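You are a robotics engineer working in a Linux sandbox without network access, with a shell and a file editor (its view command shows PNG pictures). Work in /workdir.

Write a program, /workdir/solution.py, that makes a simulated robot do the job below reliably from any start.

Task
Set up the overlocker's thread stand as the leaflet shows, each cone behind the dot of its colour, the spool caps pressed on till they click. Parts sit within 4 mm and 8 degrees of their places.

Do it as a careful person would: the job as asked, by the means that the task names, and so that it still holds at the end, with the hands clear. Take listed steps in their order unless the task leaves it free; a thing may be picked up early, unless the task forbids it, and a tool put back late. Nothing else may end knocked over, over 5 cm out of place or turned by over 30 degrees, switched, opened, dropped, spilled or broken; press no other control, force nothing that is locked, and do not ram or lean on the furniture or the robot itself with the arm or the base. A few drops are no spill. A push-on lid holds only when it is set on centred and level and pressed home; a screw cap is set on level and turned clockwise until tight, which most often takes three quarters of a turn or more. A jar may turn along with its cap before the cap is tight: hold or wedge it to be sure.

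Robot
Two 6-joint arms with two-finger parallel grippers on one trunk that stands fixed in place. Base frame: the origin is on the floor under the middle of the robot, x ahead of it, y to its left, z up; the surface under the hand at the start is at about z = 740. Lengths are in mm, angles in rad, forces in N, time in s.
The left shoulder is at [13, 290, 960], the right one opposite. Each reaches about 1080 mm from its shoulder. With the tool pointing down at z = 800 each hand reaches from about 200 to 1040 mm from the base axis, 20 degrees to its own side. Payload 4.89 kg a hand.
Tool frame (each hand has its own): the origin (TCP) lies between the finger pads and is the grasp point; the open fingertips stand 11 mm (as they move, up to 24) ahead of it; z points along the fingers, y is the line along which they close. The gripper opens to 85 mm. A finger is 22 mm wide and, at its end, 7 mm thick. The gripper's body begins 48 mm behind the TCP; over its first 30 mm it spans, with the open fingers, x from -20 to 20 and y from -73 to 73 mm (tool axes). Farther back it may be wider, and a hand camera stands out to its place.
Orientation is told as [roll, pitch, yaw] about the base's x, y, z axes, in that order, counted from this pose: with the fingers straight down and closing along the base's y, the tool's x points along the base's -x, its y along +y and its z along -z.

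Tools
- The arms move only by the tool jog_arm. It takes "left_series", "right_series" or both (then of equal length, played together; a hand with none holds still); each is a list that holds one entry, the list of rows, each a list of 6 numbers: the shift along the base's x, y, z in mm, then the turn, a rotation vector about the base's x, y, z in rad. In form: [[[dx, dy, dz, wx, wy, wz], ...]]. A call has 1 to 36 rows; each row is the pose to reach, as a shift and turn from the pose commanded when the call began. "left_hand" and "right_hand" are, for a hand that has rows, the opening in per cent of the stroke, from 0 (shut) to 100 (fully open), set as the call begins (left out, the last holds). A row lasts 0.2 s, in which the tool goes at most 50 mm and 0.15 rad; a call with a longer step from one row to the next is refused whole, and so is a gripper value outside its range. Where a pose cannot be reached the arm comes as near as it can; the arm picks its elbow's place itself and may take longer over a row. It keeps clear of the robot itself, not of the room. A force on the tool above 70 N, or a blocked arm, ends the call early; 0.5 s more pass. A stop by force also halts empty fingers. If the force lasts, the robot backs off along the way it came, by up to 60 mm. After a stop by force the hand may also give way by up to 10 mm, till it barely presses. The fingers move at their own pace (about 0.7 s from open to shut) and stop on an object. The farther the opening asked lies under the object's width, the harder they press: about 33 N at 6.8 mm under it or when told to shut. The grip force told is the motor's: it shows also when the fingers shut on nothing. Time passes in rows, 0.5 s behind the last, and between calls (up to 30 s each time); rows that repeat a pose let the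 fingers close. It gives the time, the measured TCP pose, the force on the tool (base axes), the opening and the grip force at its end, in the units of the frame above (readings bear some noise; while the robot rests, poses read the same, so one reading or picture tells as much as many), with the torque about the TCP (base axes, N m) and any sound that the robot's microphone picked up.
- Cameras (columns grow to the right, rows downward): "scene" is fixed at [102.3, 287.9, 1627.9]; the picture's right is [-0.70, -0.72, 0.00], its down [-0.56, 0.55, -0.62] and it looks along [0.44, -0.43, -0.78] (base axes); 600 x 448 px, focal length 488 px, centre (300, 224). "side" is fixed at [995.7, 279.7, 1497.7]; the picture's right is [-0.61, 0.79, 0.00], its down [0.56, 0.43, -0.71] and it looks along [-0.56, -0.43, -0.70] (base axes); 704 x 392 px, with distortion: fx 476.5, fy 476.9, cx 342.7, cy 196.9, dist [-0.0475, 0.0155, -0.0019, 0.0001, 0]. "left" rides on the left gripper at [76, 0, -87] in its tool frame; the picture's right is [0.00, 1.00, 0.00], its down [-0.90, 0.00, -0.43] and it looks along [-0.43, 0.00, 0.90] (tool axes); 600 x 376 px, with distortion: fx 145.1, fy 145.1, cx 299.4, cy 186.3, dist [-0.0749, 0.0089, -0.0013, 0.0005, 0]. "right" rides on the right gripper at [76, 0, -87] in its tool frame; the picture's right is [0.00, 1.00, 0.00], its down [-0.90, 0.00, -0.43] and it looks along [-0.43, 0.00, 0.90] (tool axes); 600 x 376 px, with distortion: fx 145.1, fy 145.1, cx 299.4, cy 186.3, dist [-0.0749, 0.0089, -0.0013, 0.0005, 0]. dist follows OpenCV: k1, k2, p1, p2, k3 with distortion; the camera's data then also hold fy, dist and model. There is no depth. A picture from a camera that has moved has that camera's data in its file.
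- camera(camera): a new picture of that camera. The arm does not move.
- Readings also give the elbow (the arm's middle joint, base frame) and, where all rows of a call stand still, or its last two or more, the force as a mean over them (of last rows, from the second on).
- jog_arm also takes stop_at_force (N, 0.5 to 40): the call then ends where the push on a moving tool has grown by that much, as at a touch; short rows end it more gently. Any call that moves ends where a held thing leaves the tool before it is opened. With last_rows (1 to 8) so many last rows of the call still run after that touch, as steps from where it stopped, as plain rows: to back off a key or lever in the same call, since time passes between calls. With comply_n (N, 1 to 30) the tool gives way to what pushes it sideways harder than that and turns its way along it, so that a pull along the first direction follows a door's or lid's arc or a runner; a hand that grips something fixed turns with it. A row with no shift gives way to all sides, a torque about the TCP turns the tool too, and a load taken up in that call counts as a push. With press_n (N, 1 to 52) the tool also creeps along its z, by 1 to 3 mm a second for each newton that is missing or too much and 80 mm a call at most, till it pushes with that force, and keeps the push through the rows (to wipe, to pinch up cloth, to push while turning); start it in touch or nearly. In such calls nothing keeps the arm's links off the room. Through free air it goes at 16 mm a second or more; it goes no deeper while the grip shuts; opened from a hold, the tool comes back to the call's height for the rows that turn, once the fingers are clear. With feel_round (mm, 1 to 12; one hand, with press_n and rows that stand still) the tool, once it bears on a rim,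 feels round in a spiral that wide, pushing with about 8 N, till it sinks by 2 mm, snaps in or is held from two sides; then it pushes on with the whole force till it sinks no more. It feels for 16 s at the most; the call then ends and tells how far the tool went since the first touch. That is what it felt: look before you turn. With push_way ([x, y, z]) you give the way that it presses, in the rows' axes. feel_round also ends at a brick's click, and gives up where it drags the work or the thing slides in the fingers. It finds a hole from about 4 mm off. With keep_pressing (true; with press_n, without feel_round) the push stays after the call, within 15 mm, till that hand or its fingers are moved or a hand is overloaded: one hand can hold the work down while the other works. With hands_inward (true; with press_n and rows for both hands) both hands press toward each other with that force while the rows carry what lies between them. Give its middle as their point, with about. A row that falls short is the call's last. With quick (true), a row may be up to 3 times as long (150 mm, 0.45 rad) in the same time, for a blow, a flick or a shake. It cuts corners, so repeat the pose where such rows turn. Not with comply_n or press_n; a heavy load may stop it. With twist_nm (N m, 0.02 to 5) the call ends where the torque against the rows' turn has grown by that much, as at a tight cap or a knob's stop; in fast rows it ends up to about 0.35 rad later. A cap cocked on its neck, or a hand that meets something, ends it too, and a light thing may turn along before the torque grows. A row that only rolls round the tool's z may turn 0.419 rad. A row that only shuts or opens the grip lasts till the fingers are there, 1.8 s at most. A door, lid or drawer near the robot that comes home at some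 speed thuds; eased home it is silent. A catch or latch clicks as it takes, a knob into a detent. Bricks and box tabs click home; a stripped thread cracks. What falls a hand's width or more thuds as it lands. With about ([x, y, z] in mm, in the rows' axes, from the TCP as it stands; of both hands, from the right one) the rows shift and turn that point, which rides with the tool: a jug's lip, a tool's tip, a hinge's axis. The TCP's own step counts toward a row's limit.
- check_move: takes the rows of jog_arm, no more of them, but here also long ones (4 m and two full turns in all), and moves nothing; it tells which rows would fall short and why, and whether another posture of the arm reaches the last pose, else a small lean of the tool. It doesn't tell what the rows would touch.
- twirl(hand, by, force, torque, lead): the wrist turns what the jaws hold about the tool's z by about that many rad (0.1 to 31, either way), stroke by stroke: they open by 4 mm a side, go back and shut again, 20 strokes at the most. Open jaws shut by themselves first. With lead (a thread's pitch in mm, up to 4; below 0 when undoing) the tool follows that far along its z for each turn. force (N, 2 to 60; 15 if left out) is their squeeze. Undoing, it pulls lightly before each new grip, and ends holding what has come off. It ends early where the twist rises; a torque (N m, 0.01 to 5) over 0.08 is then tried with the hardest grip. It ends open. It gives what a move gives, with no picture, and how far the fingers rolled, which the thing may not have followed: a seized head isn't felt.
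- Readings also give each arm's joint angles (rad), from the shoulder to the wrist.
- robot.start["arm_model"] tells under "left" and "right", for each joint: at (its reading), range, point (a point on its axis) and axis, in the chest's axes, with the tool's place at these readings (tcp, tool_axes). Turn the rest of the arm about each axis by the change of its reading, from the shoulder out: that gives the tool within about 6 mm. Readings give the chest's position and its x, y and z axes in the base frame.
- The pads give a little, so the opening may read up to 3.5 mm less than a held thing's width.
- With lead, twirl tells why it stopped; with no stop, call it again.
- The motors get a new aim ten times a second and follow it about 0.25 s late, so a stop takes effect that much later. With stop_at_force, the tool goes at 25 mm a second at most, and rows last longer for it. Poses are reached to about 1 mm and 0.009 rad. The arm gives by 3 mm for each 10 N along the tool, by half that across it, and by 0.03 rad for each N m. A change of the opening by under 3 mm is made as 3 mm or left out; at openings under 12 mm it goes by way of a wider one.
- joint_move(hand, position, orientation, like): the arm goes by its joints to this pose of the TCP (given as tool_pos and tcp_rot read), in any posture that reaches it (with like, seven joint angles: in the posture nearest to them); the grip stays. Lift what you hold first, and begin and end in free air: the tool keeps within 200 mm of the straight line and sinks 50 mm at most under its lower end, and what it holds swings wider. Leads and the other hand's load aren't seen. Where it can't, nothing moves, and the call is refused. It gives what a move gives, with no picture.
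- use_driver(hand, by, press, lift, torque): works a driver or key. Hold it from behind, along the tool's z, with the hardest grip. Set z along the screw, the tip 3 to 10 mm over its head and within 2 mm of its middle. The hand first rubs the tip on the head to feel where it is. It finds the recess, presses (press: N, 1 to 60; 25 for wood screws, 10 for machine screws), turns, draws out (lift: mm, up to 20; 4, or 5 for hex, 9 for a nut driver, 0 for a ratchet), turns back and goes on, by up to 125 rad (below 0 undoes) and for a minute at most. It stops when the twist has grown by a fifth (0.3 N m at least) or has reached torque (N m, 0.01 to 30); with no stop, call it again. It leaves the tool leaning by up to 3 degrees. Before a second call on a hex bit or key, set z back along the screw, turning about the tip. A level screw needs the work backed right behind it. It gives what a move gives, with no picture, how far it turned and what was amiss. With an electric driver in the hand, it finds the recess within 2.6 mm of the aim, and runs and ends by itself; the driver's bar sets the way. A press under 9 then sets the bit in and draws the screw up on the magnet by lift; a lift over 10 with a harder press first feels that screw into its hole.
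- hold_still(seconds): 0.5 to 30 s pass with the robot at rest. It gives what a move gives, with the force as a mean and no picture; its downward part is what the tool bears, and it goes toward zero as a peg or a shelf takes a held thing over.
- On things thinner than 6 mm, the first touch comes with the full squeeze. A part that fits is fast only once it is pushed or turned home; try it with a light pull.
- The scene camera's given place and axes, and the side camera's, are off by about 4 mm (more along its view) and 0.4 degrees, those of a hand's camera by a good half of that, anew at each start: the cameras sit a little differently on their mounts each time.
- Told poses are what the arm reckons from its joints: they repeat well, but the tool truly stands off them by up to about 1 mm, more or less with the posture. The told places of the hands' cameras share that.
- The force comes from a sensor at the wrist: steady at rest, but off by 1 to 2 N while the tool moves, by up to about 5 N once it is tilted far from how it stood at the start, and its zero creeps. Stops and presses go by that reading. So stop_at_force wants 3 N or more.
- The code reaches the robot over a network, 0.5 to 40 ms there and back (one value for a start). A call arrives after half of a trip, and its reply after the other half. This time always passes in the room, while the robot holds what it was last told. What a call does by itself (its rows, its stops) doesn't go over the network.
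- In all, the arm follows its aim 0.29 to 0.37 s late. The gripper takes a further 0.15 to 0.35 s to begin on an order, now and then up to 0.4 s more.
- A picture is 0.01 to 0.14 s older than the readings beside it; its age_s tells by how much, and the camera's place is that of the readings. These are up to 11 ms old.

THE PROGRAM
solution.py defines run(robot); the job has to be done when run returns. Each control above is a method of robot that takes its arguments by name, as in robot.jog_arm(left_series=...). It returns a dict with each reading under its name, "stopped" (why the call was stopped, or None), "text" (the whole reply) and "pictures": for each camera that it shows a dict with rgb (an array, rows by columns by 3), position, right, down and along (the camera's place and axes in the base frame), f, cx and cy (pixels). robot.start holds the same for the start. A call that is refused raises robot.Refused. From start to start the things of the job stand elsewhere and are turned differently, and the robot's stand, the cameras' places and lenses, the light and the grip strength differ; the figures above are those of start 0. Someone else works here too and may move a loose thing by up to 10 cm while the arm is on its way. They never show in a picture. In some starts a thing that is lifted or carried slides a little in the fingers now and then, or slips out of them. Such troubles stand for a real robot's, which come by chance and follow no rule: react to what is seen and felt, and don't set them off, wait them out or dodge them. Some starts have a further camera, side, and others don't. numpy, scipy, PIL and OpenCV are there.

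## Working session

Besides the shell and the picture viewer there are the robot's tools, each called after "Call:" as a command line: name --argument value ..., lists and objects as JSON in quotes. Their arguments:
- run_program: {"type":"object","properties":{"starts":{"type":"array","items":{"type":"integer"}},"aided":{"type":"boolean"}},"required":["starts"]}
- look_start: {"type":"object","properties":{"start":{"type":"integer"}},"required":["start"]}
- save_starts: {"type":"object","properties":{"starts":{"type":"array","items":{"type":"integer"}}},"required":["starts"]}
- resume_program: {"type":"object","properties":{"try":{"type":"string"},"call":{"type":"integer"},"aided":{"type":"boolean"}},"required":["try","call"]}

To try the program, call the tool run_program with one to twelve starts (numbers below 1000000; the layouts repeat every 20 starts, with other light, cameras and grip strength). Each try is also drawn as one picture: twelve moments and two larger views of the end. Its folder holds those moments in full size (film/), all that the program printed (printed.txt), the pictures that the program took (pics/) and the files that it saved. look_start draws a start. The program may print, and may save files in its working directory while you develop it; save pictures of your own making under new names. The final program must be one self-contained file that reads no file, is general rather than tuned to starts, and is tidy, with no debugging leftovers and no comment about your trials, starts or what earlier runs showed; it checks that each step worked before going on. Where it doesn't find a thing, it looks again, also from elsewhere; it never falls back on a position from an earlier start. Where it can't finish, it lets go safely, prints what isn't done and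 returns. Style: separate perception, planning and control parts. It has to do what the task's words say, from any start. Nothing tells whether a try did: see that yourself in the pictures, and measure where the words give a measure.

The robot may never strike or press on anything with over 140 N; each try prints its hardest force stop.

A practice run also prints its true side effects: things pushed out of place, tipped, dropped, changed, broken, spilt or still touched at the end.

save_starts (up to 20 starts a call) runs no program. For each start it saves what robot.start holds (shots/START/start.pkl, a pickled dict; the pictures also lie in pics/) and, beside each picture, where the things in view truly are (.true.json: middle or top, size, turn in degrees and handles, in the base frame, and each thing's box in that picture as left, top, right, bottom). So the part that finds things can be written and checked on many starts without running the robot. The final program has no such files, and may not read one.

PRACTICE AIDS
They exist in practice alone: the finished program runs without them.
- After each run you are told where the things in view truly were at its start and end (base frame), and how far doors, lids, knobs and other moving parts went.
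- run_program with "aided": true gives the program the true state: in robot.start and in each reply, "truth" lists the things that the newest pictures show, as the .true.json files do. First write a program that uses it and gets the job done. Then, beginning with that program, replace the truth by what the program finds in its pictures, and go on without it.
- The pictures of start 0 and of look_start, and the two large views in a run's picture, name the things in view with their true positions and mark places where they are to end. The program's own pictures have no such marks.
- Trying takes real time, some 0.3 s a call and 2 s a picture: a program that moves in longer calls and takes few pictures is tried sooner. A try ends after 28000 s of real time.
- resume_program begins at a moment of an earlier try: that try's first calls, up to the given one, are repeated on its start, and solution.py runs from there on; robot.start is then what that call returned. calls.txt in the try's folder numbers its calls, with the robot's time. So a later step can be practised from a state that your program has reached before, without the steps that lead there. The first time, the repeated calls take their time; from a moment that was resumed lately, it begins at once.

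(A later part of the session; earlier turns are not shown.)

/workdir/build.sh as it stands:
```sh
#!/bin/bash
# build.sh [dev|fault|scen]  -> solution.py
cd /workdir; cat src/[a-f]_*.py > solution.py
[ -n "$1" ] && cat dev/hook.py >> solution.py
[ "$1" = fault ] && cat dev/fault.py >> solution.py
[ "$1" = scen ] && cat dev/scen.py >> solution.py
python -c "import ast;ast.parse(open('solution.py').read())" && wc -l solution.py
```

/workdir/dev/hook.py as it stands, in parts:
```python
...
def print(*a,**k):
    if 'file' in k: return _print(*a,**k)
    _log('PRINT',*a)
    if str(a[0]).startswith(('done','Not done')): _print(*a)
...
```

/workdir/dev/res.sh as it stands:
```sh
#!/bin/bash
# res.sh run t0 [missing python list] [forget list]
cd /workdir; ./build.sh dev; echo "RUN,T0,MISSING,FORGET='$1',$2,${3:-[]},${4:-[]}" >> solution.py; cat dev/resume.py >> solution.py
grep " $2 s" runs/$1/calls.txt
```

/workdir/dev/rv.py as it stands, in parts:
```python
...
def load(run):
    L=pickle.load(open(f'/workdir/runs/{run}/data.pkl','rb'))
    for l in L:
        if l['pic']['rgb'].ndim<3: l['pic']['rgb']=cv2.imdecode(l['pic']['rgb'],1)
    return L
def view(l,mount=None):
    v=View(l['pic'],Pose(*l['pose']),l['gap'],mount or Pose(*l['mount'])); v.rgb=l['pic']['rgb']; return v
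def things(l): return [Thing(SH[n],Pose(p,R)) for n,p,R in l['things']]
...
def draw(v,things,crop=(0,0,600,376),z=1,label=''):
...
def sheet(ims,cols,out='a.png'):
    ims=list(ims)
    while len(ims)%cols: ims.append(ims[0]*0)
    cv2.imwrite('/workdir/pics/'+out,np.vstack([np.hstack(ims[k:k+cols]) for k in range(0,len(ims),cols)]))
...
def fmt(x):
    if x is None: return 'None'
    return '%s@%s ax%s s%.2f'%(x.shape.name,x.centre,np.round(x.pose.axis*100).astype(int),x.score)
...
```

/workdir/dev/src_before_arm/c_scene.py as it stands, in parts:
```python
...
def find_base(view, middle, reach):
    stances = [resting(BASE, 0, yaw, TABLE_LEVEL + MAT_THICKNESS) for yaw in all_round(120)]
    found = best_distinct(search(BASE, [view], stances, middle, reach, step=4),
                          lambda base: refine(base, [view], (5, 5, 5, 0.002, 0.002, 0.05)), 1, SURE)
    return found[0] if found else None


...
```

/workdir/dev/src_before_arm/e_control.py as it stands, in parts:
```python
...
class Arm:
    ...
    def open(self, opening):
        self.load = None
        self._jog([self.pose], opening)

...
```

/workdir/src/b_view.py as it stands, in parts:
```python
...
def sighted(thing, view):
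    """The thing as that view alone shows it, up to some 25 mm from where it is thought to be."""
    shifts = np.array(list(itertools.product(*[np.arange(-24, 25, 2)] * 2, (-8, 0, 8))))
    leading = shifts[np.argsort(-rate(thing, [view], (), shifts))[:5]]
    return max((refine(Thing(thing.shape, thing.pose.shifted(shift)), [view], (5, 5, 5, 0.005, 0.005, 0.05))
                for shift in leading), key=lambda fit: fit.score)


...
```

```bash
cd /workdir && dev/res.sh 043_start606 520.4; cat dev/fault.py
```

```text
2396 solution.py
276 520.4 s jog_arm


# ---- fault injection: open the gripper during some carries ----
import random
_F=dict(rng=None,seen=set())
FAULT=dict(spindle=0.2,holder=0.25,cone=0.35,cap=0.2,mast=0.4,guide=0.8)
def _fault(s,k):
    job=_S['job']; arm=job.arm
    if _F['rng'] is None: _F['rng']=random.Random(str(s.start['left_tool_pos'])+str(np.asarray(s.start['pictures']['left']['rgb']).sum()))
    rng=_F['rng']
    if not (arm and arm.load) or 'stop_at_force' in k: return k
    rows=k[arm.name+'_series'][0]; key=len(job.scene.fitted),arm.load.shape.name
    if len(rows)<12 or key in _F['seen']: return k
    _F['seen'].add(key)
    if rng.random()>FAULT[arm.load.shape.name.split()[-1]]: return k
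    n=rng.randrange(1,len(rows)); rep=s.r.jog_arm(**{arm.name+'_series':[rows[:n]]})
    if rep['stopped']: return {arm.name+'_series':[[[0]*6]]}
    d=np.array(rows[n])-rows[n-1]; d[3:]=0
    s.r.jog_arm(**{arm.name+'_series':[[list(map(float,d*i*0.6)) for i in (1,2,3)]],arm.name+'_hand':(arm.width+14)/0.85})
    print('FAULT',arm.load.shape.name,'row',n,'of',len(rows),rep[arm.name+'_tool_pos'])
    arm.width=200
    return {arm.name+'_series':[[[0]*6]]}
```

Call:
resume_program --try "043_start606" --call 276 --aided true

```text
start 606: the program ran to its end; ended at 929 s after 244 calls; force stops 0; side effects: none; picture: runs/049_start606/film.png
truly, at the start (base frame, mm): thread stand base middle [745.0, 10.0, 761.0], turned -90.0 degrees; spindle middle [795.0, 375.0, 797.0], turned -90.0 degrees; cone holder middle [626.0, -205.0, 762.0], turned 141.0 degrees; overlocker cone middle [595.0, 220.0, 782.0], turned -90.0 degrees; spindle middle [795.0, 330.0, 797.0], turned -90.0 degrees; cone holder middle [606.0, -333.0, 762.0], turned -158.0 degrees; overlocker cone middle [705.0, 290.0, 782.0], turned 46.0 degrees; spindle middle [795.0, 285.0, 797.0], turned -90.0 degrees; cone holder middle [759.0, -356.0, 762.0], turned 139.0 degrees; overlocker cone middle [695.0, 210.0, 782.0], turned -90.0 degrees; spindle middle [795.0, 240.0, 797.0], turned -90.0 degrees; cone holder middle [524.0, -265.0, 759.0], turned 61.0 degrees; overlocker cone middle [595.0, 310.0, 782.0], turned -90.0 degrees; square mast middle [795.0, 195.0, 824.0], turned -90.0 degrees; thread guide middle [601.0, 10.0, 759.0], turned -90.0 degrees; spool cap middle [750.0, -190.0, 760.0], turned -90.0 degrees
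truly, at the end (base frame, mm): thread stand base middle [745.0, 10.0, 761.0], turned -90.0 degrees; spindle middle [737.0, -86.0, 803.0], turned -90.0 degrees; cone holder middle [737.0, -86.0, 786.0], turned 118.0 degrees; overlocker cone middle [737.0, 106.0, 810.0], turned -89.0 degrees; spindle middle [737.0, -22.0, 803.0], turned -90.0 degrees; cone holder middle [737.0, 106.0, 786.0], turned 172.0 degrees; overlocker cone middle [738.0, 42.0, 810.0], turned 45.0 degrees; spindle middle [737.0, 42.0, 803.0], turned -89.0 degrees; cone holder middle [737.0, 42.0, 786.0], turned 109.0 degrees; overlocker cone middle [738.0, -21.0, 810.0], turned -90.0 degrees; spindle middle [737.0, 106.0, 803.0], turned -90.0 degrees; cone holder middle [737.0, -22.0, 786.0], turned 122.0 degrees; overlocker cone middle [738.0, -86.0, 810.0], turned -25.0 degrees; square mast middle [781.0, 10.0, 830.0], turned -90.0 degrees; thread guide middle [762.0, 10.0, 899.0], turned -90.0 degrees; spool cap middle [737.0, -86.0, 848.0], turned -105.0 degrees
done 18/18 clock 929 cpu 35 calls 244 pics 60 taps {}
```

```bash
cd /workdir && grep -c "leant" runs/04[6-9]*/log.txt; grep -l "leant" runs/0[1-4]*/log.txt; grep -h "PRINT" runs/04[7-9]*/log.txt | cut -c1-150; ./build.sh fault
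```

```text
runs/046_start608/log.txt:0
runs/047_start606/log.txt:0
runs/048_start604/log.txt:0
runs/049_start606/log.txt:0
runs/029_start404/log.txt
runs/037_start425/log.txt
runs/043_start604/log.txt
runs/043_start606/log.txt
1158.7 PRINT done 18/18 clock 1159 cpu 31 calls 109 pics 29 taps {}
1054.6 PRINT thread guide at +0 mm along the base: the thread guide is no longer there
1200.9 PRINT done 18/18 clock 1201 cpu 55 calls 150 pics 36 taps {}
574.0 PRINT blue cone at -96 mm along the base: the blue cone is no longer there
929.4 PRINT done 18/18 clock 929 cpu 35 calls 244 pics 60 taps {}
2418 solution.py
```

```bash
cd /workdir && grep "leant" runs/029_start404/log.txt runs/037_start425/log.txt | cut -c1-260; grep "stock mat\|stock rack" runs/029_start404/log.txt runs/036_start425/log.txt | cut -c1-120
```

```text
runs/029_start404/log.txt:722.1    jog r 8 [532.5, 4.6, 806.8] [-0.002, 0.977, 0.26] F [2.2, 0.2, -1.1] gap 42.0 ['the right wrist leant on something, up to 9 N']
runs/037_start425/log.txt:1182.9    jog l 35 [617.4, -72.9, 786.7] [-0.009, 0.751, 0.011] F [1.8, -0.1, -1.4] gap 11.6 ['the left wrist leant on something, up to 5 N', "stopped in row 35 (left hand): the force on the tool changed by as much as was asked; the c
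runs/029_start404/log.txt:82.6   stock rack@[545.4 234.6 756.7] ax[  0   0 100] s0.64
runs/029_start404/log.txt:82.6   stock mat@[445.6 -40.  744.8] ax[  0   0 100] s0.82
runs/036_start425/log.txt:85.0   stock rack@[594.5 235.2 757.5] ax[  0   0 100] s0.61
runs/036_start425/log.txt:85.0   stock mat@[494.7 -39.1 744.7] ax[  0   0 100] s0.82
```

Call:
run_program --starts '[610,611,612,613,614,615,616,617,618,619]' --aided true

```text
start 610: the program ran to its end; ended at 1245 s after 751 calls; force stops 0; side effects: none; picture: runs/050_start610/film.png
truly, at the start (base frame, mm): thread stand base middle [445.0, 10.0, 761.0], turned -90.0 degrees; spindle middle [495.0, 375.0, 797.0], turned -90.0 degrees; cone holder middle [388.0, -209.0, 762.0], turned 135.0 degrees; overlocker cone middle [295.0, 220.0, 782.0], turned -90.0 degrees; spindle middle [495.0, 330.0, 797.0], turned -90.0 degrees; cone holder middle [346.0, -368.0, 762.0], turned 54.0 degrees; overlocker cone middle [368.0, 300.0, 782.0], turned -165.0 degrees; spindle middle [495.0, 285.0, 797.0], turned -90.0 degrees; cone holder middle [544.0, -354.0, 762.0], turned -9.0 degrees; overlocker cone middle [395.0, 210.0, 782.0], turned -90.0 degrees; spindle middle [495.0, 240.0, 797.0], turned -90.0 degrees; cone holder middle [433.0, -329.0, 762.0], turned -116.0 degrees; overlocker cone middle [295.0, 310.0, 782.0], turned -90.0 degrees; square mast middle [495.0, 195.0, 824.0], turned -90.0 degrees; thread guide middle [303.0, 52.0, 759.0], turned -85.0 degrees; spool cap middle [450.0, -190.0, 760.0], turned -90.0 degrees
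truly, at the end (base frame, mm): thread stand base middle [445.0, 10.0, 761.0], turned -90.0 degrees; spindle middle [437.0, -86.0, 803.0], turned -90.0 degrees; cone holder middle [437.0, -86.0, 786.0], turned 105.0 degrees; overlocker cone middle [438.0, 107.0, 810.0], turned -90.0 degrees; spindle middle [437.0, -22.0, 803.0], turned -90.0 degrees; cone holder middle [437.0, 106.0, 786.0], turned 40.0 degrees; overlocker cone middle [438.0, 42.0, 810.0], turned -165.0 degrees; spindle middle [437.0, 42.0, 803.0], turned 177.0 degrees; cone holder middle [438.0, 42.0, 786.0], turned -14.0 degrees; overlocker cone middle [438.0, -21.0, 810.0], turned -119.0 degrees; spindle middle [437.0, 106.0, 803.0], turned -49.0 degrees; cone holder middle [437.0, -22.0, 786.0], turned -144.0 degrees; overlocker cone middle [437.0, -86.0, 810.0], turned -135.0 degrees; square mast middle [481.0, 10.0, 830.0], turned -89.0 degrees; thread guide middle [462.0, 10.0, 899.0], turned -90.0 degrees; spool cap middle [437.0, -86.0, 848.0], turned -105.0 degrees
done 18/18 clock 1245 cpu 212 calls 737 pics 191 taps {}

start 611: the program ran to its end; ended at 973 s after 576 calls; force stops 0; side effects: none; picture: runs/050_start611/film.png
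truly, at the start (base frame, mm): thread stand base middle [545.0, -40.0, 761.0], turned -90.0 degrees; spindle middle [595.0, 325.0, 797.0], turned -90.0 degrees; cone holder middle [413.0, -278.0, 762.0], turned 174.0 degrees; overlocker cone middle [395.0, 170.0, 782.0], turned -90.0 degrees; spindle middle [595.0, 280.0, 797.0], turned -90.0 degrees; cone holder middle [402.0, -345.0, 762.0], turned -176.0 degrees; overlocker cone middle [485.0, 250.0, 782.0], turned -90.0 degrees; spindle middle [595.0, 235.0, 797.0], turned -90.0 degrees; cone holder middle [674.0, -272.0, 758.0], turned 89.0 degrees; overlocker cone middle [495.0, 160.0, 782.0], turned -90.0 degrees; spindle middle [595.0, 190.0, 797.0], turned -90.0 degrees; cone holder middle [464.0, -391.0, 762.0], turned 80.0 degrees; overlocker cone middle [395.0, 260.0, 782.0], turned -90.0 degrees; square mast middle [595.0, 145.0, 824.0], turned -90.0 degrees; thread guide middle [401.0, -40.0, 759.0], turned -90.0 degrees; spool cap middle [536.0, -252.0, 760.0], turned -101.0 degrees
truly, at the end (base frame, mm): thread stand base middle [545.0, -40.0, 761.0], turned -90.0 degrees; spindle middle [537.0, -136.0, 803.0], turned -90.0 degrees; cone holder middle [537.0, -71.0, 786.0], turned 133.0 degrees; overlocker cone middle [537.0, 57.0, 810.0], turned -85.0 degrees; spindle middle [537.0, -72.0, 803.0], turned -87.0 degrees; cone holder middle [537.0, -8.0, 786.0], turned -145.0 degrees; overlocker cone middle [537.0, -7.0, 810.0], turned -90.0 degrees; spindle middle [537.0, -8.0, 803.0], turned -90.0 degrees; cone holder middle [536.0, -135.0, 786.0], turned 14.0 degrees; overlocker cone middle [537.0, -71.0, 810.0], turned -101.0 degrees; spindle middle [537.0, 56.0, 803.0], turned -90.0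 degrees; cone holder middle [537.0, 56.0, 786.0], turned 96.0 degrees; overlocker cone middle [536.0, -135.0, 810.0], turned -89.0 degrees; square mast middle [581.0, -39.0, 830.0], turned -90.0 degrees; thread guide middle [562.0, -40.0, 899.0], turned -90.0 degrees; spool cap middle [537.0, -135.0, 848.0], turned -131.0 degrees
done 18/18 clock 973 cpu 156 calls 568 pics 142 taps {'mast': 8}

start 612: the program ran to its end; ended at 1205 s after 674 calls; force stops 0; side effects: none; picture: runs/050_start612/film.png
truly, at the start (base frame, mm): thread stand base middle [495.0, -90.0, 761.0], turned -90.0 degrees; spindle middle [545.0, 275.0, 797.0], turned -90.0 degrees; cone holder middle [408.0, -440.0, 762.0], turned 138.0 degrees; overlocker cone middle [345.0, 120.0, 782.0], turned -90.0 degrees; spindle middle [545.0, 230.0, 797.0], turned -90.0 degrees; cone holder middle [335.0, -457.0, 762.0], turned -15.0 degrees; overlocker cone middle [435.0, 200.0, 782.0], turned -90.0 degrees; spindle middle [545.0, 185.0, 797.0], turned -90.0 degrees; cone holder middle [425.0, -290.0, 762.0], turned -90.0 degrees; overlocker cone middle [445.0, 110.0, 782.0], turned -90.0 degrees; spindle middle [545.0, 140.0, 797.0], turned -90.0 degrees; cone holder middle [584.0, -465.0, 762.0], turned 65.0 degrees; overlocker cone middle [345.0, 210.0, 782.0], turned -90.0 degrees; square mast middle [545.0, 95.0, 824.0], turned -90.0 degrees; thread guide middle [353.0, -60.0, 759.0], turned -118.0 degrees; spool cap middle [500.0, -290.0, 760.0], turned -90.0 degrees
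truly, at the end (base frame, mm): thread stand base middle [495.0, -90.0, 761.0], turned -90.0 degrees; spindle middle [487.0, -186.0, 803.0], turned -91.0 degrees; cone holder middle [486.0, -122.0, 786.0], turned -176.0 degrees; overlocker cone middle [485.0, 7.0, 810.0], turned -154.0 degrees; cone holder middle [486.0, 7.0, 786.0], turned -33.0 degrees; overlocker cone middle [486.0, -57.0, 810.0], turned -96.0 degrees; spindle middle [487.0, -58.0, 803.0], turned -91.0 degrees; cone holder middle [486.0, -186.0, 786.0], turned -105.0 degrees; overlocker cone middle [485.0, -122.0, 810.0], turned -92.0 degrees; spindle middle [487.0, 6.0, 803.0], turned -92.0 degrees; cone holder middle [486.0, -58.0, 786.0], turned 66.0 degrees; overlocker cone middle [485.0, -187.0, 810.0], turned -90.0 degrees; square mast middle [531.0, -90.0, 830.0], turned -90.0 degrees; thread guide middle [512.0, -90.0, 899.0], turned -90.0 degrees; spool cap middle [486.0, -187.0, 848.0], turned -90.0 degrees; spool cap middle [487.0, -58.0, 848.0], turned -90.0 degrees
done 18/18 clock 1205 cpu 216 calls 664 pics 171 taps {}

start 613: the program ran to its end; ended at 990 s after 603 calls; force stops 0; side effects: none; picture: runs/050_start613/film.png
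truly, at the start (base frame, mm): thread stand base middle [495.0, -90.0, 761.0], turned -90.0 degrees; spindle middle [545.0, 275.0, 797.0], turned -90.0 degrees; cone holder middle [486.0, -434.0, 762.0], turned 69.0 degrees; overlocker cone middle [345.0, 120.0, 782.0], turned -90.0 degrees; spindle middle [545.0, 230.0, 797.0], turned -90.0 degrees; cone holder middle [388.0, -364.0, 762.0], turned -108.0 degrees; overlocker cone middle [435.0, 200.0, 782.0], turned -90.0 degrees; spindle middle [545.0, 185.0, 797.0], turned -90.0 degrees; cone holder middle [294.0, -314.0, 762.0], turned 91.0 degrees; overlocker cone middle [427.0, 92.0, 782.0], turned -34.0 degrees; spindle middle [545.0, 140.0, 797.0], turned -90.0 degrees; cone holder middle [374.0, -462.0, 762.0], turned 139.0 degrees; overlocker cone middle [345.0, 210.0, 782.0], turned -90.0 degrees; square mast middle [545.0, 95.0, 824.0], turned -90.0 degrees; thread guide middle [351.0, -90.0, 759.0], turned -90.0 degrees; spool cap middle [500.0, -290.0, 760.0], turned -90.0 degrees
truly, at the end (base frame, mm): thread stand base middle [495.0, -90.0, 761.0], turned -90.0 degrees; spindle middle [487.0, -186.0, 803.0], turned -105.0 degrees; overlocker cone middle [487.0, 7.0, 810.0], turned -90.0 degrees; spindle middle [487.0, -122.0, 803.0], turned -90.0 degrees; overlocker cone middle [486.0, -58.0, 810.0], turned -90.0 degrees; spindle middle [487.0, -58.0, 803.0], turned -90.0 degrees; cone holder middle [487.0, -122.0, 786.0], turned 77.0 degrees; overlocker cone middle [487.0, -121.0, 810.0], turned -34.0 degrees; spindle middle [487.0, 6.0, 803.0], turned 130.0 degrees; cone holder middle [487.0, 6.0, 786.0], turned 141.0 degrees; overlocker cone middle [488.0, -186.0, 810.0], turned -61.0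 degrees; square mast middle [531.0, -89.0, 830.0], turned -90.0 degrees; thread guide middle [512.0, -90.0, 899.0], turned -90.0 degrees; spool cap middle [487.0, -186.0, 848.0], turned -106.0 degrees; spool cap middle [487.0, -58.0, 848.0], turned -75.0 degrees; spool cap middle [487.0, -122.0, 848.0], turned -105.0 degrees
done 18/18 clock 990 cpu 150 calls 595 pics 146 taps {}

start 614: the program ran to its end; ended at 2635 s after 1276 calls; force stops 0; side effects: none; picture: runs/050_start614/film.png
truly, at the start (base frame, mm): thread stand base middle [570.0, -60.0, 761.0], turned -88.0 degrees; spindle middle [648.0, 320.0, 797.0], turned -90.0 degrees; cone holder middle [540.0, -403.0, 762.0], turned -122.0 degrees; overlocker cone middle [447.0, 166.0, 782.0], turned -90.0 degrees; spindle middle [647.0, 275.0, 797.0], turned -90.0 degrees; cone holder middle [406.0, -391.0, 762.0], turned 41.0 degrees; overlocker cone middle [573.0, 249.0, 782.0], turned -59.0 degrees; spindle middle [647.0, 230.0, 797.0], turned -90.0 degrees; cone holder middle [377.0, -286.0, 760.0], turned -176.0 degrees; overlocker cone middle [547.0, 156.0, 782.0], turned -90.0 degrees; spindle middle [647.0, 185.0, 797.0], turned -90.0 degrees; cone holder middle [702.0, -381.0, 762.0], turned -5.0 degrees; overlocker cone middle [438.0, 251.0, 782.0], turned -47.0 degrees; square mast middle [647.0, 140.0, 824.0], turned -90.0 degrees; thread guide middle [451.0, -44.0, 759.0], turned -90.0 degrees; spool cap middle [600.0, -245.0, 760.0], turned -90.0 degrees
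truly, at the end (base frame, mm): thread stand base middle [570.0, -60.0, 761.0], turned -88.0 degrees; cone holder middle [563.0, -92.0, 786.0], turned -106.0 degrees; overlocker cone middle [558.0, 37.0, 810.0], turned -91.0 degrees; spindle middle [563.0, -92.0, 803.0], turned -103.0 degrees; cone holder middle [559.0, 36.0, 786.0], turned 10.0 degrees; overlocker cone middle [561.0, -28.0, 810.0], turned -58.0 degrees; spindle middle [561.0, -28.0, 803.0], turned -90.0 degrees; cone holder middle [565.0, -156.0, 786.0], turned -116.0 degrees; overlocker cone middle [564.0, -92.0, 810.0], turned -90.0 degrees; spindle middle [559.0, 36.0, 803.0], turned -149.0 degrees; cone holder middle [561.0, -28.0, 786.0], turned 71.0 degrees; overlocker cone middle [564.0, -156.0, 810.0], turned -47.0 degrees; square mast middle [605.0, -58.0, 830.0], turned -88.0 degrees; thread guide middle [546.0, -54.0, 869.0], turned -89.0 degrees; spool cap middle [564.0, -156.0, 848.0], turned 23.0 degrees; spool cap middle [561.0, -28.0, 848.0], turned -120.0 degrees
Not done: thread guide at +0 mm along the base
done 17/18 clock 2635 cpu 942 calls 1266 pics 303 taps {}

start 615: the program ran to its end; ended at 1494 s after 889 calls; force stops 0; side effects: none; picture: runs/050_start615/film.png
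truly, at the start (base frame, mm): thread stand base middle [545.0, 60.0, 761.0], turned -90.0 degrees; spindle middle [595.0, 425.0, 797.0], turned -90.0 degrees; cone holder middle [327.0, -235.0, 760.0], turned -132.0 degrees; overlocker cone middle [395.0, 270.0, 782.0], turned -90.0 degrees; spindle middle [595.0, 380.0, 797.0], turned -90.0 degrees; cone holder middle [456.0, -316.0, 762.0], turned 118.0 degrees; overlocker cone middle [520.0, 333.0, 782.0], turned 18.0 degrees; spindle middle [595.0, 335.0, 797.0], turned -90.0 degrees; cone holder middle [613.0, -316.0, 762.0], turned 65.0 degrees; overlocker cone middle [495.0, 260.0, 782.0], turned -90.0 degrees; spindle middle [595.0, 290.0, 797.0], turned -90.0 degrees; cone holder middle [434.0, -165.0, 762.0], turned -117.0 degrees; overlocker cone middle [416.0, 350.0, 782.0], turned 75.0 degrees; square mast middle [595.0, 245.0, 824.0], turned -90.0 degrees; thread guide middle [401.0, 60.0, 759.0], turned -90.0 degrees; spool cap middle [550.0, -140.0, 760.0], turned -90.0 degrees
truly, at the end (base frame, mm): thread stand base middle [545.0, 60.0, 761.0], turned -90.0 degrees; spindle middle [537.0, -36.0, 803.0], turned -91.0 degrees; cone holder middle [537.0, 28.0, 786.0], turned -84.0 degrees; overlocker cone middle [537.0, 156.0, 810.0], turned -89.0 degrees; spindle middle [537.0, 28.0, 803.0], turned -90.0 degrees; cone holder middle [537.0, 156.0, 786.0], turned 119.0 degrees; overlocker cone middle [537.0, 92.0, 810.0], turned -61.0 degrees; spindle middle [537.0, 92.0, 803.0], turned -92.0 degrees; cone holder middle [537.0, 92.0, 786.0], turned 66.0 degrees; overlocker cone middle [537.0, 29.0, 810.0], turned -98.0 degrees; spindle middle [537.0, 156.0, 803.0], turned -91.0 degrees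; cone holder middle [537.0, -36.0, 786.0], turned -129.0 degrees; overlocker cone middle [538.0, -36.0, 810.0], turned 79.0 degrees; square mast middle [581.0, 60.0, 830.0], turned -90.0 degrees; thread guide middle [562.0, 60.0, 899.0], turned -90.0 degrees; spool cap middle [537.0, -36.0, 848.0], turned -91.0 degrees
done 18/18 clock 1494 cpu 301 calls 869 pics 230 taps {'spindle': 1, 'spool cap': 1}

start 616: the program ran to its end; ended at 1069 s after 628 calls; force stops 0; side effects: none; picture: runs/050_start616/film.png
truly, at the start (base frame, mm): thread stand base middle [545.0, 10.0, 761.0], turned -90.0 degrees; spindle middle [595.0, 375.0, 797.0], turned -90.0 degrees; cone holder middle [326.0, -225.0, 759.0], turned 107.0 degrees; overlocker cone middle [395.0, 220.0, 782.0], turned -90.0 degrees; spindle middle [595.0, 330.0, 797.0], turned -90.0 degrees; cone holder middle [447.0, -368.0, 762.0], turned 109.0 degrees; overlocker cone middle [485.0, 300.0, 782.0], turned -90.0 degrees; spindle middle [595.0, 285.0, 797.0], turned -90.0 degrees; cone holder middle [329.0, -308.0, 761.0], turned 30.0 degrees; overlocker cone middle [495.0, 210.0, 782.0], turned -90.0 degrees; spindle middle [595.0, 240.0, 797.0], turned -90.0 degrees; cone holder middle [406.0, -231.0, 762.0], turned -113.0 degrees; overlocker cone middle [386.0, 295.0, 782.0], turned 17.0 degrees; square mast middle [595.0, 195.0, 824.0], turned -90.0 degrees; thread guide middle [433.0, -1.0, 759.0], turned -84.0 degrees; spool cap middle [550.0, -190.0, 760.0], turned -90.0 degrees
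truly, at the end (base frame, mm): thread stand base middle [545.0, 10.0, 761.0], turned -90.0 degrees; spindle middle [537.0, -86.0, 803.0], turned -90.0 degrees; cone holder middle [538.0, -22.0, 786.0], turned -159.0 degrees; overlocker cone middle [537.0, 106.0, 810.0], turned -156.0 degrees; spindle middle [537.0, -22.0, 803.0], turned -90.0 degrees; cone holder middle [537.0, 106.0, 786.0], turned 82.0 degrees; overlocker cone middle [538.0, 42.0, 810.0], turned -90.0 degrees; spindle middle [537.0, 42.0, 803.0], turned -91.0 degrees; cone holder middle [537.0, 42.0, 786.0], turned 83.0 degrees; overlocker cone middle [538.0, -22.0, 810.0], turned -89.0 degrees; spindle middle [537.0, 106.0, 803.0], turned -89.0 degrees; cone holder middle [538.0, -86.0, 786.0], turned -128.0 degrees; overlocker cone middle [538.0, -86.0, 810.0], turned 16.0 degrees; square mast middle [581.0, 10.0, 830.0], turned -90.0 degrees; thread guide middle [562.0, 10.0, 899.0], turned -90.0 degrees; spool cap middle [537.0, -86.0, 848.0], turned -89.0 degrees
done 18/18 clock 1069 cpu 176 calls 622 pics 157 taps {'spindle': 1}

start 617: the program ran to its end; ended at 1948 s after 1031 calls; force stops 0; side effects: none; picture: runs/050_start617/film.png
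truly, at the start (base frame, mm): thread stand base middle [695.0, -40.0, 761.0], turned -90.0 degrees; spindle middle [745.0, 325.0, 797.0], turned -90.0 degrees; cone holder middle [610.0, -321.0, 762.0], turned -146.0 degrees; overlocker cone middle [545.0, 170.0, 782.0], turned -90.0 degrees; spindle middle [745.0, 280.0, 797.0], turned -90.0 degrees; cone holder middle [489.0, -379.0, 762.0], turned -105.0 degrees; overlocker cone middle [635.0, 250.0, 782.0], turned -90.0 degrees; spindle middle [745.0, 235.0, 797.0], turned -90.0 degrees; cone holder middle [475.0, -297.0, 759.0], turned -66.0 degrees; overlocker cone middle [645.0, 160.0, 782.0], turned -90.0 degrees; spindle middle [745.0, 190.0, 797.0], turned -90.0 degrees; cone holder middle [694.0, -410.0, 762.0], turned 40.0 degrees; overlocker cone middle [526.0, 273.0, 782.0], turned 1.0 degrees; square mast middle [745.0, 145.0, 824.0], turned -90.0 degrees; thread guide middle [582.0, -9.0, 759.0], turned -80.0 degrees; spool cap middle [700.0, -240.0, 760.0], turned -90.0 degrees
truly, at the end (base frame, mm): thread stand base middle [695.0, -40.0, 761.0], turned -90.0 degrees; spindle middle [687.0, -136.0, 803.0], turned -111.0 degrees; cone holder middle [687.0, -136.0, 786.0], turned -151.0 degrees; overlocker cone middle [687.0, 57.0, 810.0], turned -91.0 degrees; spindle middle [687.0, -72.0, 803.0], turned -92.0 degrees; cone holder middle [687.0, 57.0, 786.0], turned -24.0 degrees; overlocker cone middle [686.0, -7.0, 810.0], turned 167.0 degrees; spindle middle [687.0, -8.0, 803.0], turned -89.0 degrees; cone holder middle [687.0, -72.0, 786.0], turned 7.0 degrees; overlocker cone middle [688.0, -72.0, 810.0], turned -10.0 degrees; spindle middle [687.0, 57.0, 803.0], turned -123.0 degrees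; cone holder middle [687.0, -8.0, 786.0], turned 18.0 degrees; overlocker cone middle [688.0, -136.0, 810.0], turned 1.0 degrees; square mast middle [731.0, -39.0, 830.0], turned -90.0 degrees; thread guide middle [712.0, -40.0, 899.0], turned -90.0 degrees; spool cap middle [687.0, -72.0, 848.0], turned -102.0 degrees
done 18/18 clock 1948 cpu 479 calls 1015 pics 272 taps {'mast': 1}

start 618: the program ran to its end; ended at 1203 s after 661 calls; force stops 0; side effects: none; picture: runs/050_start618/film.png
truly, at the start (base frame, mm): thread stand base middle [545.0, -90.0, 761.0], turned -90.0 degrees; spindle middle [595.0, 275.0, 797.0], turned -90.0 degrees; cone holder middle [466.0, -296.0, 762.0], turned 138.0 degrees; overlocker cone middle [409.0, 137.0, 782.0], turned -125.0 degrees; spindle middle [595.0, 230.0, 797.0], turned -90.0 degrees; cone holder middle [471.0, -437.0, 762.0], turned -44.0 degrees; overlocker cone middle [485.0, 200.0, 782.0], turned -90.0 degrees; spindle middle [595.0, 185.0, 797.0], turned -90.0 degrees; cone holder middle [567.0, -442.0, 762.0], turned -74.0 degrees; overlocker cone middle [495.0, 110.0, 782.0], turned -90.0 degrees; spindle middle [595.0, 140.0, 797.0], turned -90.0 degrees; cone holder middle [357.0, -375.0, 762.0], turned 10.0 degrees; overlocker cone middle [406.0, 214.0, 782.0], turned -90.0 degrees; square mast middle [595.0, 95.0, 824.0], turned -90.0 degrees; thread guide middle [443.0, -116.0, 759.0], turned 87.0 degrees; spool cap middle [550.0, -290.0, 760.0], turned -90.0 degrees
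truly, at the end (base frame, mm): thread stand base middle [545.0, -90.0, 761.0], turned -90.0 degrees; spindle middle [537.0, -186.0, 803.0], turned -88.0 degrees; cone holder middle [537.0, -186.0, 786.0], turned 171.0 degrees; overlocker cone middle [537.0, 6.0, 810.0], turned -125.0 degrees; spindle middle [537.0, -122.0, 803.0], turned -86.0 degrees; cone holder middle [537.0, -122.0, 786.0], turned -97.0 degrees; overlocker cone middle [537.0, -58.0, 810.0], turned -90.0 degrees; spindle middle [537.0, -58.0, 803.0], turned -90.0 degrees; cone holder middle [537.0, 6.0, 786.0], turned -103.0 degrees; overlocker cone middle [538.0, -122.0, 810.0], turned -90.0 degrees; spindle middle [537.0, 6.0, 803.0], turned -90.0 degrees; cone holder middle [537.0, -58.0, 786.0], turned 38.0 degrees; overlocker cone middle [537.0, -186.0, 810.0], turned -90.0 degrees; square mast middle [581.0, -90.0, 830.0], turned -90.0 degrees; thread guide middle [562.0, -90.0, 899.0], turned -90.0 degrees; spool cap middle [537.0, -186.0, 848.0], turned -75.0 degrees
done 18/18 clock 1203 cpu 253 calls 651 pics 172 taps {}

start 619: the program ran to its end; ended at 81 s after 50 calls; force stops 0; side effects: none; picture: runs/050_start619/film.png
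truly, at the start (base frame, mm): thread stand base middle [795.0, -40.0, 761.0], turned -90.0 degrees; spindle middle [845.0, 325.0, 797.0], turned -90.0 degrees; cone holder middle [804.0, -386.0, 762.0], turned -74.0 degrees; overlocker cone middle [645.0, 170.0, 782.0], turned -90.0 degrees; spindle middle [845.0, 280.0, 797.0], turned -90.0 degrees; cone holder middle [591.0, -383.0, 762.0], turned -167.0 degrees; overlocker cone middle [719.0, 245.0, 782.0], turned -22.0 degrees; spindle middle [845.0, 235.0, 797.0], turned -90.0 degrees; cone holder middle [574.0, -312.0, 759.0], turned -44.0 degrees; overlocker cone middle [745.0, 160.0, 782.0], turned -90.0 degrees; spindle middle [845.0, 190.0, 797.0], turned -90.0 degrees; cone holder middle [692.0, -341.0, 762.0], turned -164.0 degrees; overlocker cone middle [642.0, 274.0, 782.0], turned 173.0 degrees; square mast middle [845.0, 145.0, 824.0], turned -90.0 degrees; thread guide middle [651.0, -40.0, 759.0], turned -90.0 degrees; spool cap middle [800.0, -240.0, 760.0], turned -90.0 degrees
truly, at the end (base frame, mm): thread stand base middle [795.0, -40.0, 761.0], turned -90.0 degrees; spindle middle [845.0, 325.0, 797.0], turned -90.0 degrees; cone holder middle [804.0, -386.0, 762.0], turned -74.0 degrees; overlocker cone middle [645.0, 170.0, 782.0], turned -90.0 degrees; spindle middle [845.0, 280.0, 797.0], turned -90.0 degrees; cone holder middle [591.0, -383.0, 762.0], turned -167.0 degrees; overlocker cone middle [719.0, 245.0, 782.0], turned -22.0 degrees; spindle middle [845.0, 235.0, 797.0], turned -90.0 degrees; cone holder middle [574.0, -312.0, 759.0], turned -44.0 degrees; overlocker cone middle [745.0, 160.0, 782.0], turned -90.0 degrees; spindle middle [845.0, 190.0, 797.0], turned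 -90.0 degrees; cone holder middle [692.0, -341.0, 762.0], turned -164.0 degrees; overlocker cone middle [642.0, 274.0, 782.0], turned 173.0 degrees; square mast middle [845.0, 145.0, 824.0], turned -90.0 degrees; thread guide middle [651.0, -40.0, 759.0], turned -90.0 degrees; spool cap middle [800.0, -240.0, 760.0], turned -90.0 degrees
Not done: the whole stand, because the base was not found again
done 0/18 clock 81 cpu 13 calls 50 pics 17 taps {}
```

```bash
cd /workdir && cut -c1-220 runs/050_start619/log.txt | sed 's/  */ /g' | grep -v " pic "; grep -h "calibrate\|^[0-9.]* *jog" runs/034_start519/log.txt | head -32 | cut -c1-200 | sed 's/  */ /g'; grep -n "^def calibrate" -A40 src/b_view.py
```

```text
2.1 jog l 7 [519.7, 280.5, 1060.1] [-0.002, -0.002, 0.0] F [0.0, -0.5, 0.0] gap 85.1 
3.8 jog r 5 [519.7, -280.0, 1060.4] [0.0, 0.0, 0.0] F [0.4, 0.1, -0.5] gap 85.1 
8.7 jog l 10 [740.6, 279.6, 1060.1] [0.0, 0.004, 0.0] F [0.0, 1.3, -0.9] gap 85.1 
11.4 jog r 10 [740.5, -279.8, 1059.2] [0.0, 0.002, 0.0] F [0.0, 0.1, -0.4] gap 85.1 
11.4 look_for_base [] -> base@[791.8 -41.2 772. ] ax[ 0 0 100] s0.72 (err [-3.2 -1.2 11. ] tilt 0) cpu5.0
17.5 jog l 15 [549.6, 389.0, 1059.5] [0.0, 0.004, 0.0] F [0.3, -0.6, -0.1] gap 85.1 
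20.3 jog r 11 [747.1, -381.5, 973.3] [0.0, 0.0, 0.0] F [0.3, -0.3, 0.1] gap 85.1 
23.5 jog r 12 [887.9, -320.9, 973.0] [0.0, 0.0, 0.0] F [0.1, 0.0, -0.3] gap 85.1 
27.1 jog r 14 [758.3, -161.7, 973.0] [0.0, 0.0, 0.0] F [0.6, 0.1, -0.5] gap 85.1 
32.0 jog r 21 [549.6, -470.4, 1060.3] [0.0, 0.0, 0.0] F [0.3, 0.4, -0.6] gap 85.1 
35.7 jog l 15 [747.2, 298.5, 973.0] [0.002, -0.005, 0.0] F [0.2, 0.2, 0.6] gap 85.1 
38.9 jog l 12 [887.6, 239.0, 973.1] [0.002, -0.005, 0.0] F [-0.7, 0.2, 0.0] gap 85.1 
42.4 jog l 14 [758.8, 78.7, 972.9] [-0.005, 0.001, 0.002] F [-0.6, -0.1, 0.6] gap 85.1 
49.6 jog l 21 [549.8, 388.2, 1060.1] [0.002, 0.007, 0.002] F [0.2, 0.0, 0.1] gap 85.1 
55.1 jog r 24 [791.8, -117.7, 966.8] [0.0, -0.005, -1.569] F [-0.3, -0.6, 0.0] gap 85.1 
60.1 jog r 21 [785.6, -41.3, 954.4] [-0.002, -0.498, -0.004] F [-0.4, -0.5, -1.3] gap 85.1 
65.2 jog r 22 [791.3, -48.0, 954.8] [0.007, -0.501, 1.572] F [0.6, -0.5, -0.4] gap 85.1 
68.2 jog r 11 [792.0, 35.0, 887.1] [-0.005, 0.0, 1.573] F [-0.4, -0.4, -0.1] gap 85.1 
68.2 calibrate [base@[791.8 -41.2 772. ] ax[ 0 0 100] s0.72 (err [-3.2 -1.2 11. ] tilt 0), [View, View, View, View]] -> [base@[794.2 -40.1 763. ] ax[ 0 0 100] s0.20 (err [-0.8 -0.1 2. ] tilt 0), P[ 1.5 -1. -1.8] 
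74.0 jog r 20 [801.2, -41.3, 986.0] [0.004, -0.3, 0.0] F [-0.4, -0.2, -1.3] gap 85.1 
74.0 find_pushed -> None cpu1.0
77.3 jog r 8 [787.7, -41.0, 973.4] [0.0, 0.005, 0.0] F [1.0, 0.0, -0.5] gap 85.1 
77.3 find_pushed -> None cpu0.9
80.8 jog r 9 [861.5, -41.0, 985.4] [-0.004, -0.3, 0.0] F [-0.4, -0.8, -1.3] gap 85.1 
80.8 find_pushed -> None cpu1.0
80.8 ! relocate_base the base was not found again
80.8 PRINT Not done: the whole stand, because the base was not found again
80.8 PRINT done 0/18 clock 81 cpu 13 calls 50 pics 17 taps {}
2.1 jog l 7 [520.2, 279.9, 1060.1] [-0.002, -0.002, 0.0] F [-0.1, -0.1, 0.1] gap 85.1 
5.0 jog r 10 [520.0, -280.3, 1059.6] [-0.002, 0.0, 0.001] F [0.7, 0.3, -0.1] gap 85.1 
9.5 jog l 10 [739.9, 280.4, 1060.0] [0.0, 0.004, 0.0] F [-0.3, -0.2, 0.3] gap 85.1 
12.3 jog r 10 [740.4, -279.9, 1059.8] [0.004, 0.0, 0.003] F [0.6, 0.6, 0.2] gap 85.1 
18.1 jog l 15 [550.1, 387.6, 1049.7] [0.0, 0.004, 0.0] F [0.4, -0.4, 0.4] gap 85.1 
21.0 jog r 11 [750.9, -382.5, 963.2] [-0.001, -0.003, -0.005] F [0.7, 0.6, -0.3] gap 85.1 
24.3 jog r 12 [891.0, -321.8, 962.8] [-0.004, 0.0, 0.0] F [0.3, 0.2, -0.2] gap 85.1 
28.0 jog r 14 [761.9, -162.5, 963.0] [0.002, 0.004, 0.0] F [0.3, 0.0, 0.6] gap 85.1 
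33.3 jog r 22 [550.2, -472.4, 1049.5] [0.0, -0.005, 0.0] F [0.9, 1.0, -0.8] gap 85.1 
37.1 jog l 15 [751.4, 297.7, 962.9] [0.0, -0.005, 0.002] F [-0.2, -0.4, 0.2] gap 85.1 
40.4 jog l 12 [890.9, 237.3, 962.6] [0.002, -0.003, 0.002] F [0.1, -0.2, 0.1] gap 85.1 
44.1 jog l 14 [761.8, 78.3, 962.3] [0.002, -0.002, 0.002] F [0.5, 0.2, 0.0] gap 85.1 
51.0 jog l 22 [549.6, 387.2, 1049.9] [0.0, 0.005, -0.007] F [0.1, -0.4, 0.0] gap 85.1 
56.6 jog r 24 [795.0, -118.3, 956.8] [0.003, 0.005, -1.567] F [0.0, 0.5, 0.3] gap 85.1 
61.7 jog r 21 [789.2, -42.5, 944.7] [-0.002, -0.503, -0.002] F [1.4, 0.3, 0.2] gap 85.1 
67.0 jog r 22 [795.8, -48.3, 944.5] [0.002, -0.501, 1.571] F [1.7, 2.1, 0.4] gap 85.1 
70.1 jog r 11 [794.8, 33.5, 876.4] [0.002, 0.0, 1.571] F [0.0, 0.4, -0.1] gap 85.1 
70.1 calibrate [base@[795.4 -42.3 761.8] ax[ 0 0 100] s0.77 (err [ 0.4 -2.3 0.8] tilt 0), [View, View, View, View]] -> [base@[794.5 -39.4 760.3] ax[ 0 0 100] s0.86 (err [-0.5 0.6 -0.7] tilt 0)
78.0 jog r 31 [549.4, -472.2, 1050.6] [-0.005, 0.002, 0.0] F [1.1, 0.9, -0.3] gap 85.1 
83.6 jog l 24 [794.5, 36.7, 955.7] [0.002, -0.002, 1.571] F [-0.5, 0.1, 0.2] gap 85.1 
88.7 jog l 21 [788.6, -39.4, 943.0] [-0.004, -0.497, 0.007] F [0.3, -1.1, 2.6] gap 85.1 
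94.0 jog l 22 [794.1, -32.9, 943.1] [-0.004, -0.505, -1.571] F [0.5, -2.1, -0.5] gap 85.1 
97.7 jog l 14 [756.3, -104.8, 875.5] [0.0, 0.003, -2.101] F [-0.4, -0.5, 0.2] gap 85.1 
97.7 calibrate [base@[794.5 -39.4 760.3] ax[ 0 0 100] s0.86 (err [-0.5 0.6 -0.7] tilt 0), [View, View, View, View]] -> [base@[796.5 -40.8 761.4] ax[ 0 0 100] s0.88 (err [ 1.5 -0.8 0.4] tilt 0)
132.5 jog l 24 [844.8, 247.3, 906.8] [-0.005, 0.0, -1.567] F [0.1, 0.1, 0.4] gap 27.2 
135.3 jog l 9 [846.7, 322.7, 887.9] [0.006, 0.192, -1.568] F [-0.1, -0.3, 0.1] gap 27.2 
138.5 jog l 12 [846.5, 322.7, 831.2] [0.006, 0.192, -1.568] F [0.0, 0.3, 0.5] gap 27.2 
139.9 jog l 1 [846.4, 322.7, 831.2] [0.006, 0.192, -1.568] F [-0.1, 0.3, 0.7] gap 10.1 
141.5 jog l 4 [846.4, 322.4, 862.5] [0.006, 0.192, -1.568] F [-0.7, 0.4, -0.1] gap 10.1 
149.2 jog l 35 [786.3, -137.0, 875.6] [0.002, 0.2, -2.879] F [0.0, -0.2, 0.1] gap 10.1 
150.9 jog l 4 [785.7, -137.5, 867.3] [0.0, 0.189, -2.88] F [0.1, -0.7, 0.4] gap 10.1 
152.4 jog l 4 [786.8, -137.3, 867.1] [0.004, 0.201, -2.88] F [0.5, -0.9, 0.4] gap 10.1 
325:def calibrate(base, views):
326-    """Fits the base and the camera's mount to views from several sides; gives both.
327-
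328-    The first rounds make the views agree on where each shows the base, the later ones go by its edges.
329-    """
330-    spread = np.array([10, 10, 10, 0.004, 0.004, 0.1, 2, 2, 2, 0.004, 0.004, 0.004])
331-    sightings = [view.camera.inverse() * sighted(base, view).pose for view in views]
332-    state, fitted, mount = np.zeros(12), base, Pose()
333-    for reach in (0, 0, 3, 2, 1.5, 1.5, 1.5):
334-        rows = []
335-        for view, sighting in zip(views, sightings):
336-            view.camera = view.told * mount
337-            points, normals = view.outline(fitted, ())
338-            slopes = view.slopes(points, normals)
339-            shown = view.project((view.camera * sighting * fitted.pose.inverse()).apply(points))
340-            rough = ((shown - view.project(points)) * normals).sum(1), np.ones(len(points))
341-            rows.append((np.c_[lever_slopes(slopes, points, fitted.centre, np.eye(3)),
342-                               -lever_slopes(slopes, points, view.camera.p, view.camera.R)],
343-                         *(view.match(points, normals, reach) if reach else rough)))
344-        state += robust_step(*stacked(rows), state, spread, 2 if reach else 30)
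345-        fitted = Thing(base.shape, nudged(base.pose, state[:6], base.centre, np.eye(3)))
346-        mount = Pose(state[6:9], turn(state[9:]))
347-    fitted.score = min(float(rate(fitted, [view])[0]) for view in views)
348-    return fitted, mount
349-
350-
351-def probes_of(shape, stance):
352-    """Points of the shape that show from above in that stance, by the map they should show on."""
353-    eye = stance.local(stance.apply(shape.middle) + [20, 30, 500])
354-    points, normals, materials = shape.patches
355-    upper = normals @ stance.R[2] > (-0.1 if shape in RODS and stance.axis[2] > 0.9 else 0.3)
356-    groups = {name: points[upper & (materials == name)] for name in set(materials[upper])}
357-    groups["edge"] = shape.edges(eye)[0]
358-    probes = {}
359-    for name, points in groups.items():
360-        trails = points[:, None] + np.arange(1, 40, 2.0)[:, None] * unit(eye - points)[:, None]
361-        points = points[~shape.contains(trails).any(1)]
362-        if len(points):
363-            probes[name] = stance.apply(points[::1 + len(points) // 30])
364-    return probes
365-
```

```bash
cd /workdir && grep -n "^def sighted" -B2 -A22 src/b_view.py; grep -n "^def refine" -A48 src/b_view.py; cat > tmp/c619.py <<'E'
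exec(open('/workdir/dev/rv.py').read())
run='050_start619'; L=load(run)
for i in range(4):
    v=view(L[i]); b=find_base(v,(560 if i<2 else 780,0),(320,400)); print(i,fmt(b))
base=things(L[10])[0]; print(fmt(base)); ims=[]
for i in range(10,14):
    v=view(L[i]); s=sighted(base,v); print(i,fmt(s)); ims.append(draw(v,[s],(100,30,500,300),1.5,i))
for i in (2,3): v=view(L[i]); ims.append(draw(v,[base],(0 if i==2 else 200,30,400 if i==2 else 600,300),1.5,i))
sheet(ims,2)
E
python tmp/c619.py; grep -h "look_for_base" runs/0[1-5]*/log.txt | sed 's/.*err \[\(.*\)\] tilt.*/\1/' | awk '{print $3}' | sort -n | tr '\n' ' '
```

```text
315-
316-
317:def sighted(thing, view):
318-    """The thing as that view alone shows it, up to some 25 mm from where it is thought to be."""
319-    shifts = np.array(list(itertools.product(*[np.arange(-24, 25, 2)] * 2, (-8, 0, 8))))
320-    leading = shifts[np.argsort(-rate(thing, [view], (), shifts))[:5]]
321-    return max((refine(Thing(thing.shape, thing.pose.shifted(shift)), [view], (5, 5, 5, 0.005, 0.005, 0.05))
322-                for shift in leading), key=lambda fit: fit.score)
323-
324-
325-def calibrate(base, views):
326-    """Fits the base and the camera's mount to views from several sides; gives both.
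327-
328-    The first rounds make the views agree on where each shows the base, the later ones go by its edges.
329-    """
330-    spread = np.array([10, 10, 10, 0.004, 0.004, 0.1, 2, 2, 2, 0.004, 0.004, 0.004])
331-    sightings = [view.camera.inverse() * sighted(base, view).pose for view in views]
332-    state, fitted, mount = np.zeros(12), base, Pose()
333-    for reach in (0, 0, 3, 2, 1.5, 1.5, 1.5):
334-        rows = []
335-        for view, sighting in zip(views, sightings):
336-            view.camera = view.told * mount
337-            points, normals = view.outline(fitted, ())
338-            slopes = view.slopes(points, normals)
339-            shown = view.project((view.camera * sighting * fitted.pose.inverse()).apply(points))
281:def refine(thing, views, spread, others=(), axes=np.eye(3), pivot=None, reaches=(4, 3, 2, 1.5, 1.5)):
282-    """The thing with its edges laid on the pictures' edges.
283-
284-    The spread tells how freely it may shift along the axes and turn about them.
285-    """
286-    pivot = thing.centre if pivot is None else pivot
287-    state, fitted = np.zeros(6), thing
288-    for reach in reaches:
289-        rows = []
290-        for view in views:
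291-            points, normals = view.outline(fitted, others)
292-            if len(points):
293-                slopes = lever_slopes(view.slopes(points, normals), points, pivot + axes @ state[:3], axes)
294-                rows.append((slopes, *view.match(points, normals, reach)))
295-        if not rows:
296-            break
297-        state += robust_step(*stacked(rows), state, np.array(spread, float))
298-        fitted = Thing(thing.shape, nudged(thing.pose, state, pivot, axes))
299-    return Thing(thing.shape, fitted.pose, float(rate(fitted, views, others)[0]))
300-
301-
302-def snapped_to(thing, views, spread, others):
303-    """Like refine, for a thing that may be a centimetre off."""
304-    shifts = 3.0 * np.array(list(itertools.product(range(-3, 4), repeat=3)))
305-    scores = rate(thing, views, others, shifts) - 0.002 * np.linalg.norm(shifts, axis=1)
306-    return refine(Thing(thing.shape, thing.pose.shifted(shifts[scores.argmax()])), views, spread, others,
307-                  reaches=(5, 3, 2))
308-
309-
310-def jolted(thing, chance):
311-    """The thing turned at random, so that its surface moves by some millimetres."""
312-    squares = (thing.shape.skin - thing.shape.middle).var(0)
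313-    angles = chance.normal(size=3) * 5 / np.sqrt(squares.sum() - squares)
314-    return Thing(thing.shape, nudged(thing.pose, np.r_[0, 0, 0, angles], thing.centre, thing.pose.R))
315-
316-
317-def sighted(thing, view):
318-    """The thing as that view alone shows it, up to some 25 mm from where it is thought to be."""
319-    shifts = np.array(list(itertools.product(*[np.arange(-24, 25, 2)] * 2, (-8, 0, 8))))
320-    leading = shifts[np.argsort(-rate(thing, [view], (), shifts))[:5]]
321-    return max((refine(Thing(thing.shape, thing.pose.shifted(shift)), [view], (5, 5, 5, 0.005, 0.005, 0.05))
322-                for shift in leading), key=lambda fit: fit.score)
323-
324-
325-def calibrate(base, views):
326-    """Fits the base and the camera's mount to views from several sides; gives both.
327-
328-    The first rounds make the views agree on where each shows the base, the later ones go by its edges.
329-    """
0 None
1 None
2 base@[791.8 -41.2 772. ] ax[  0   0 100] s0.72
3 None
base@[791.8 -41.2 772. ] ax[  0   0 100] s0.00
10 base@[793.5 -39.3 767.7] ax[  0   0 100] s0.18
11 base@[796.9 -41.  761.9] ax[  0   0 100] s0.55
12 base@[795.7 -39.1 764.3] ax[  0   0 100] s0.50
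13 base@[795.9 -38.5 761.5] ax[  0   0 100] s0.66
-6.8 -5.6 -5.3 -4.9 -4.9 -4.4 -4.3 -4.2 -3.7 -3.5 -3.4 -3.3 -2.9 -2.6 -2.6 -2.6 -2.5 -2.4 -2. -2. -1.9 -1.8 -1.7 -1.7 -1.5 -1.5 -1.5 -1.4 -1.4 -1.3 -1.3 -1.3 -1.3 -1.3 -0.9 -0.8 -0.8 -0.7 -0.7 -0.7 -0.6 -0.6 -0.5 -0.5 -0.4 -0.4 -0.4 -0.4 -0.4 -0.3 -0.3 -0.3 -0.2 -0.2 -0.2 -0.2 [] [] [] [] look_for_base 0.1 0.1 0.2 0.2 0.2 0.2 0.3 0.3 0.3 0.5 0.5 0.5 0.6 0.6 0.7 0.7 0.8 0.8 0.9 0.9 1. 1. 1.1 1.5 1.5 1.6 1.7 1.7 1.8 1.9 2. 2. 2. 2. 2. 2. 2.2 2.3 2.4 2.4 2.5 2.6 2.7 2.7 2.7 2.8 2.9 3. 3.4 3.5 3.6 3.7 4.2 4.3 4.3 4.6 4.7 4.7 5. 5.5 6.5 6.6 11. 
```

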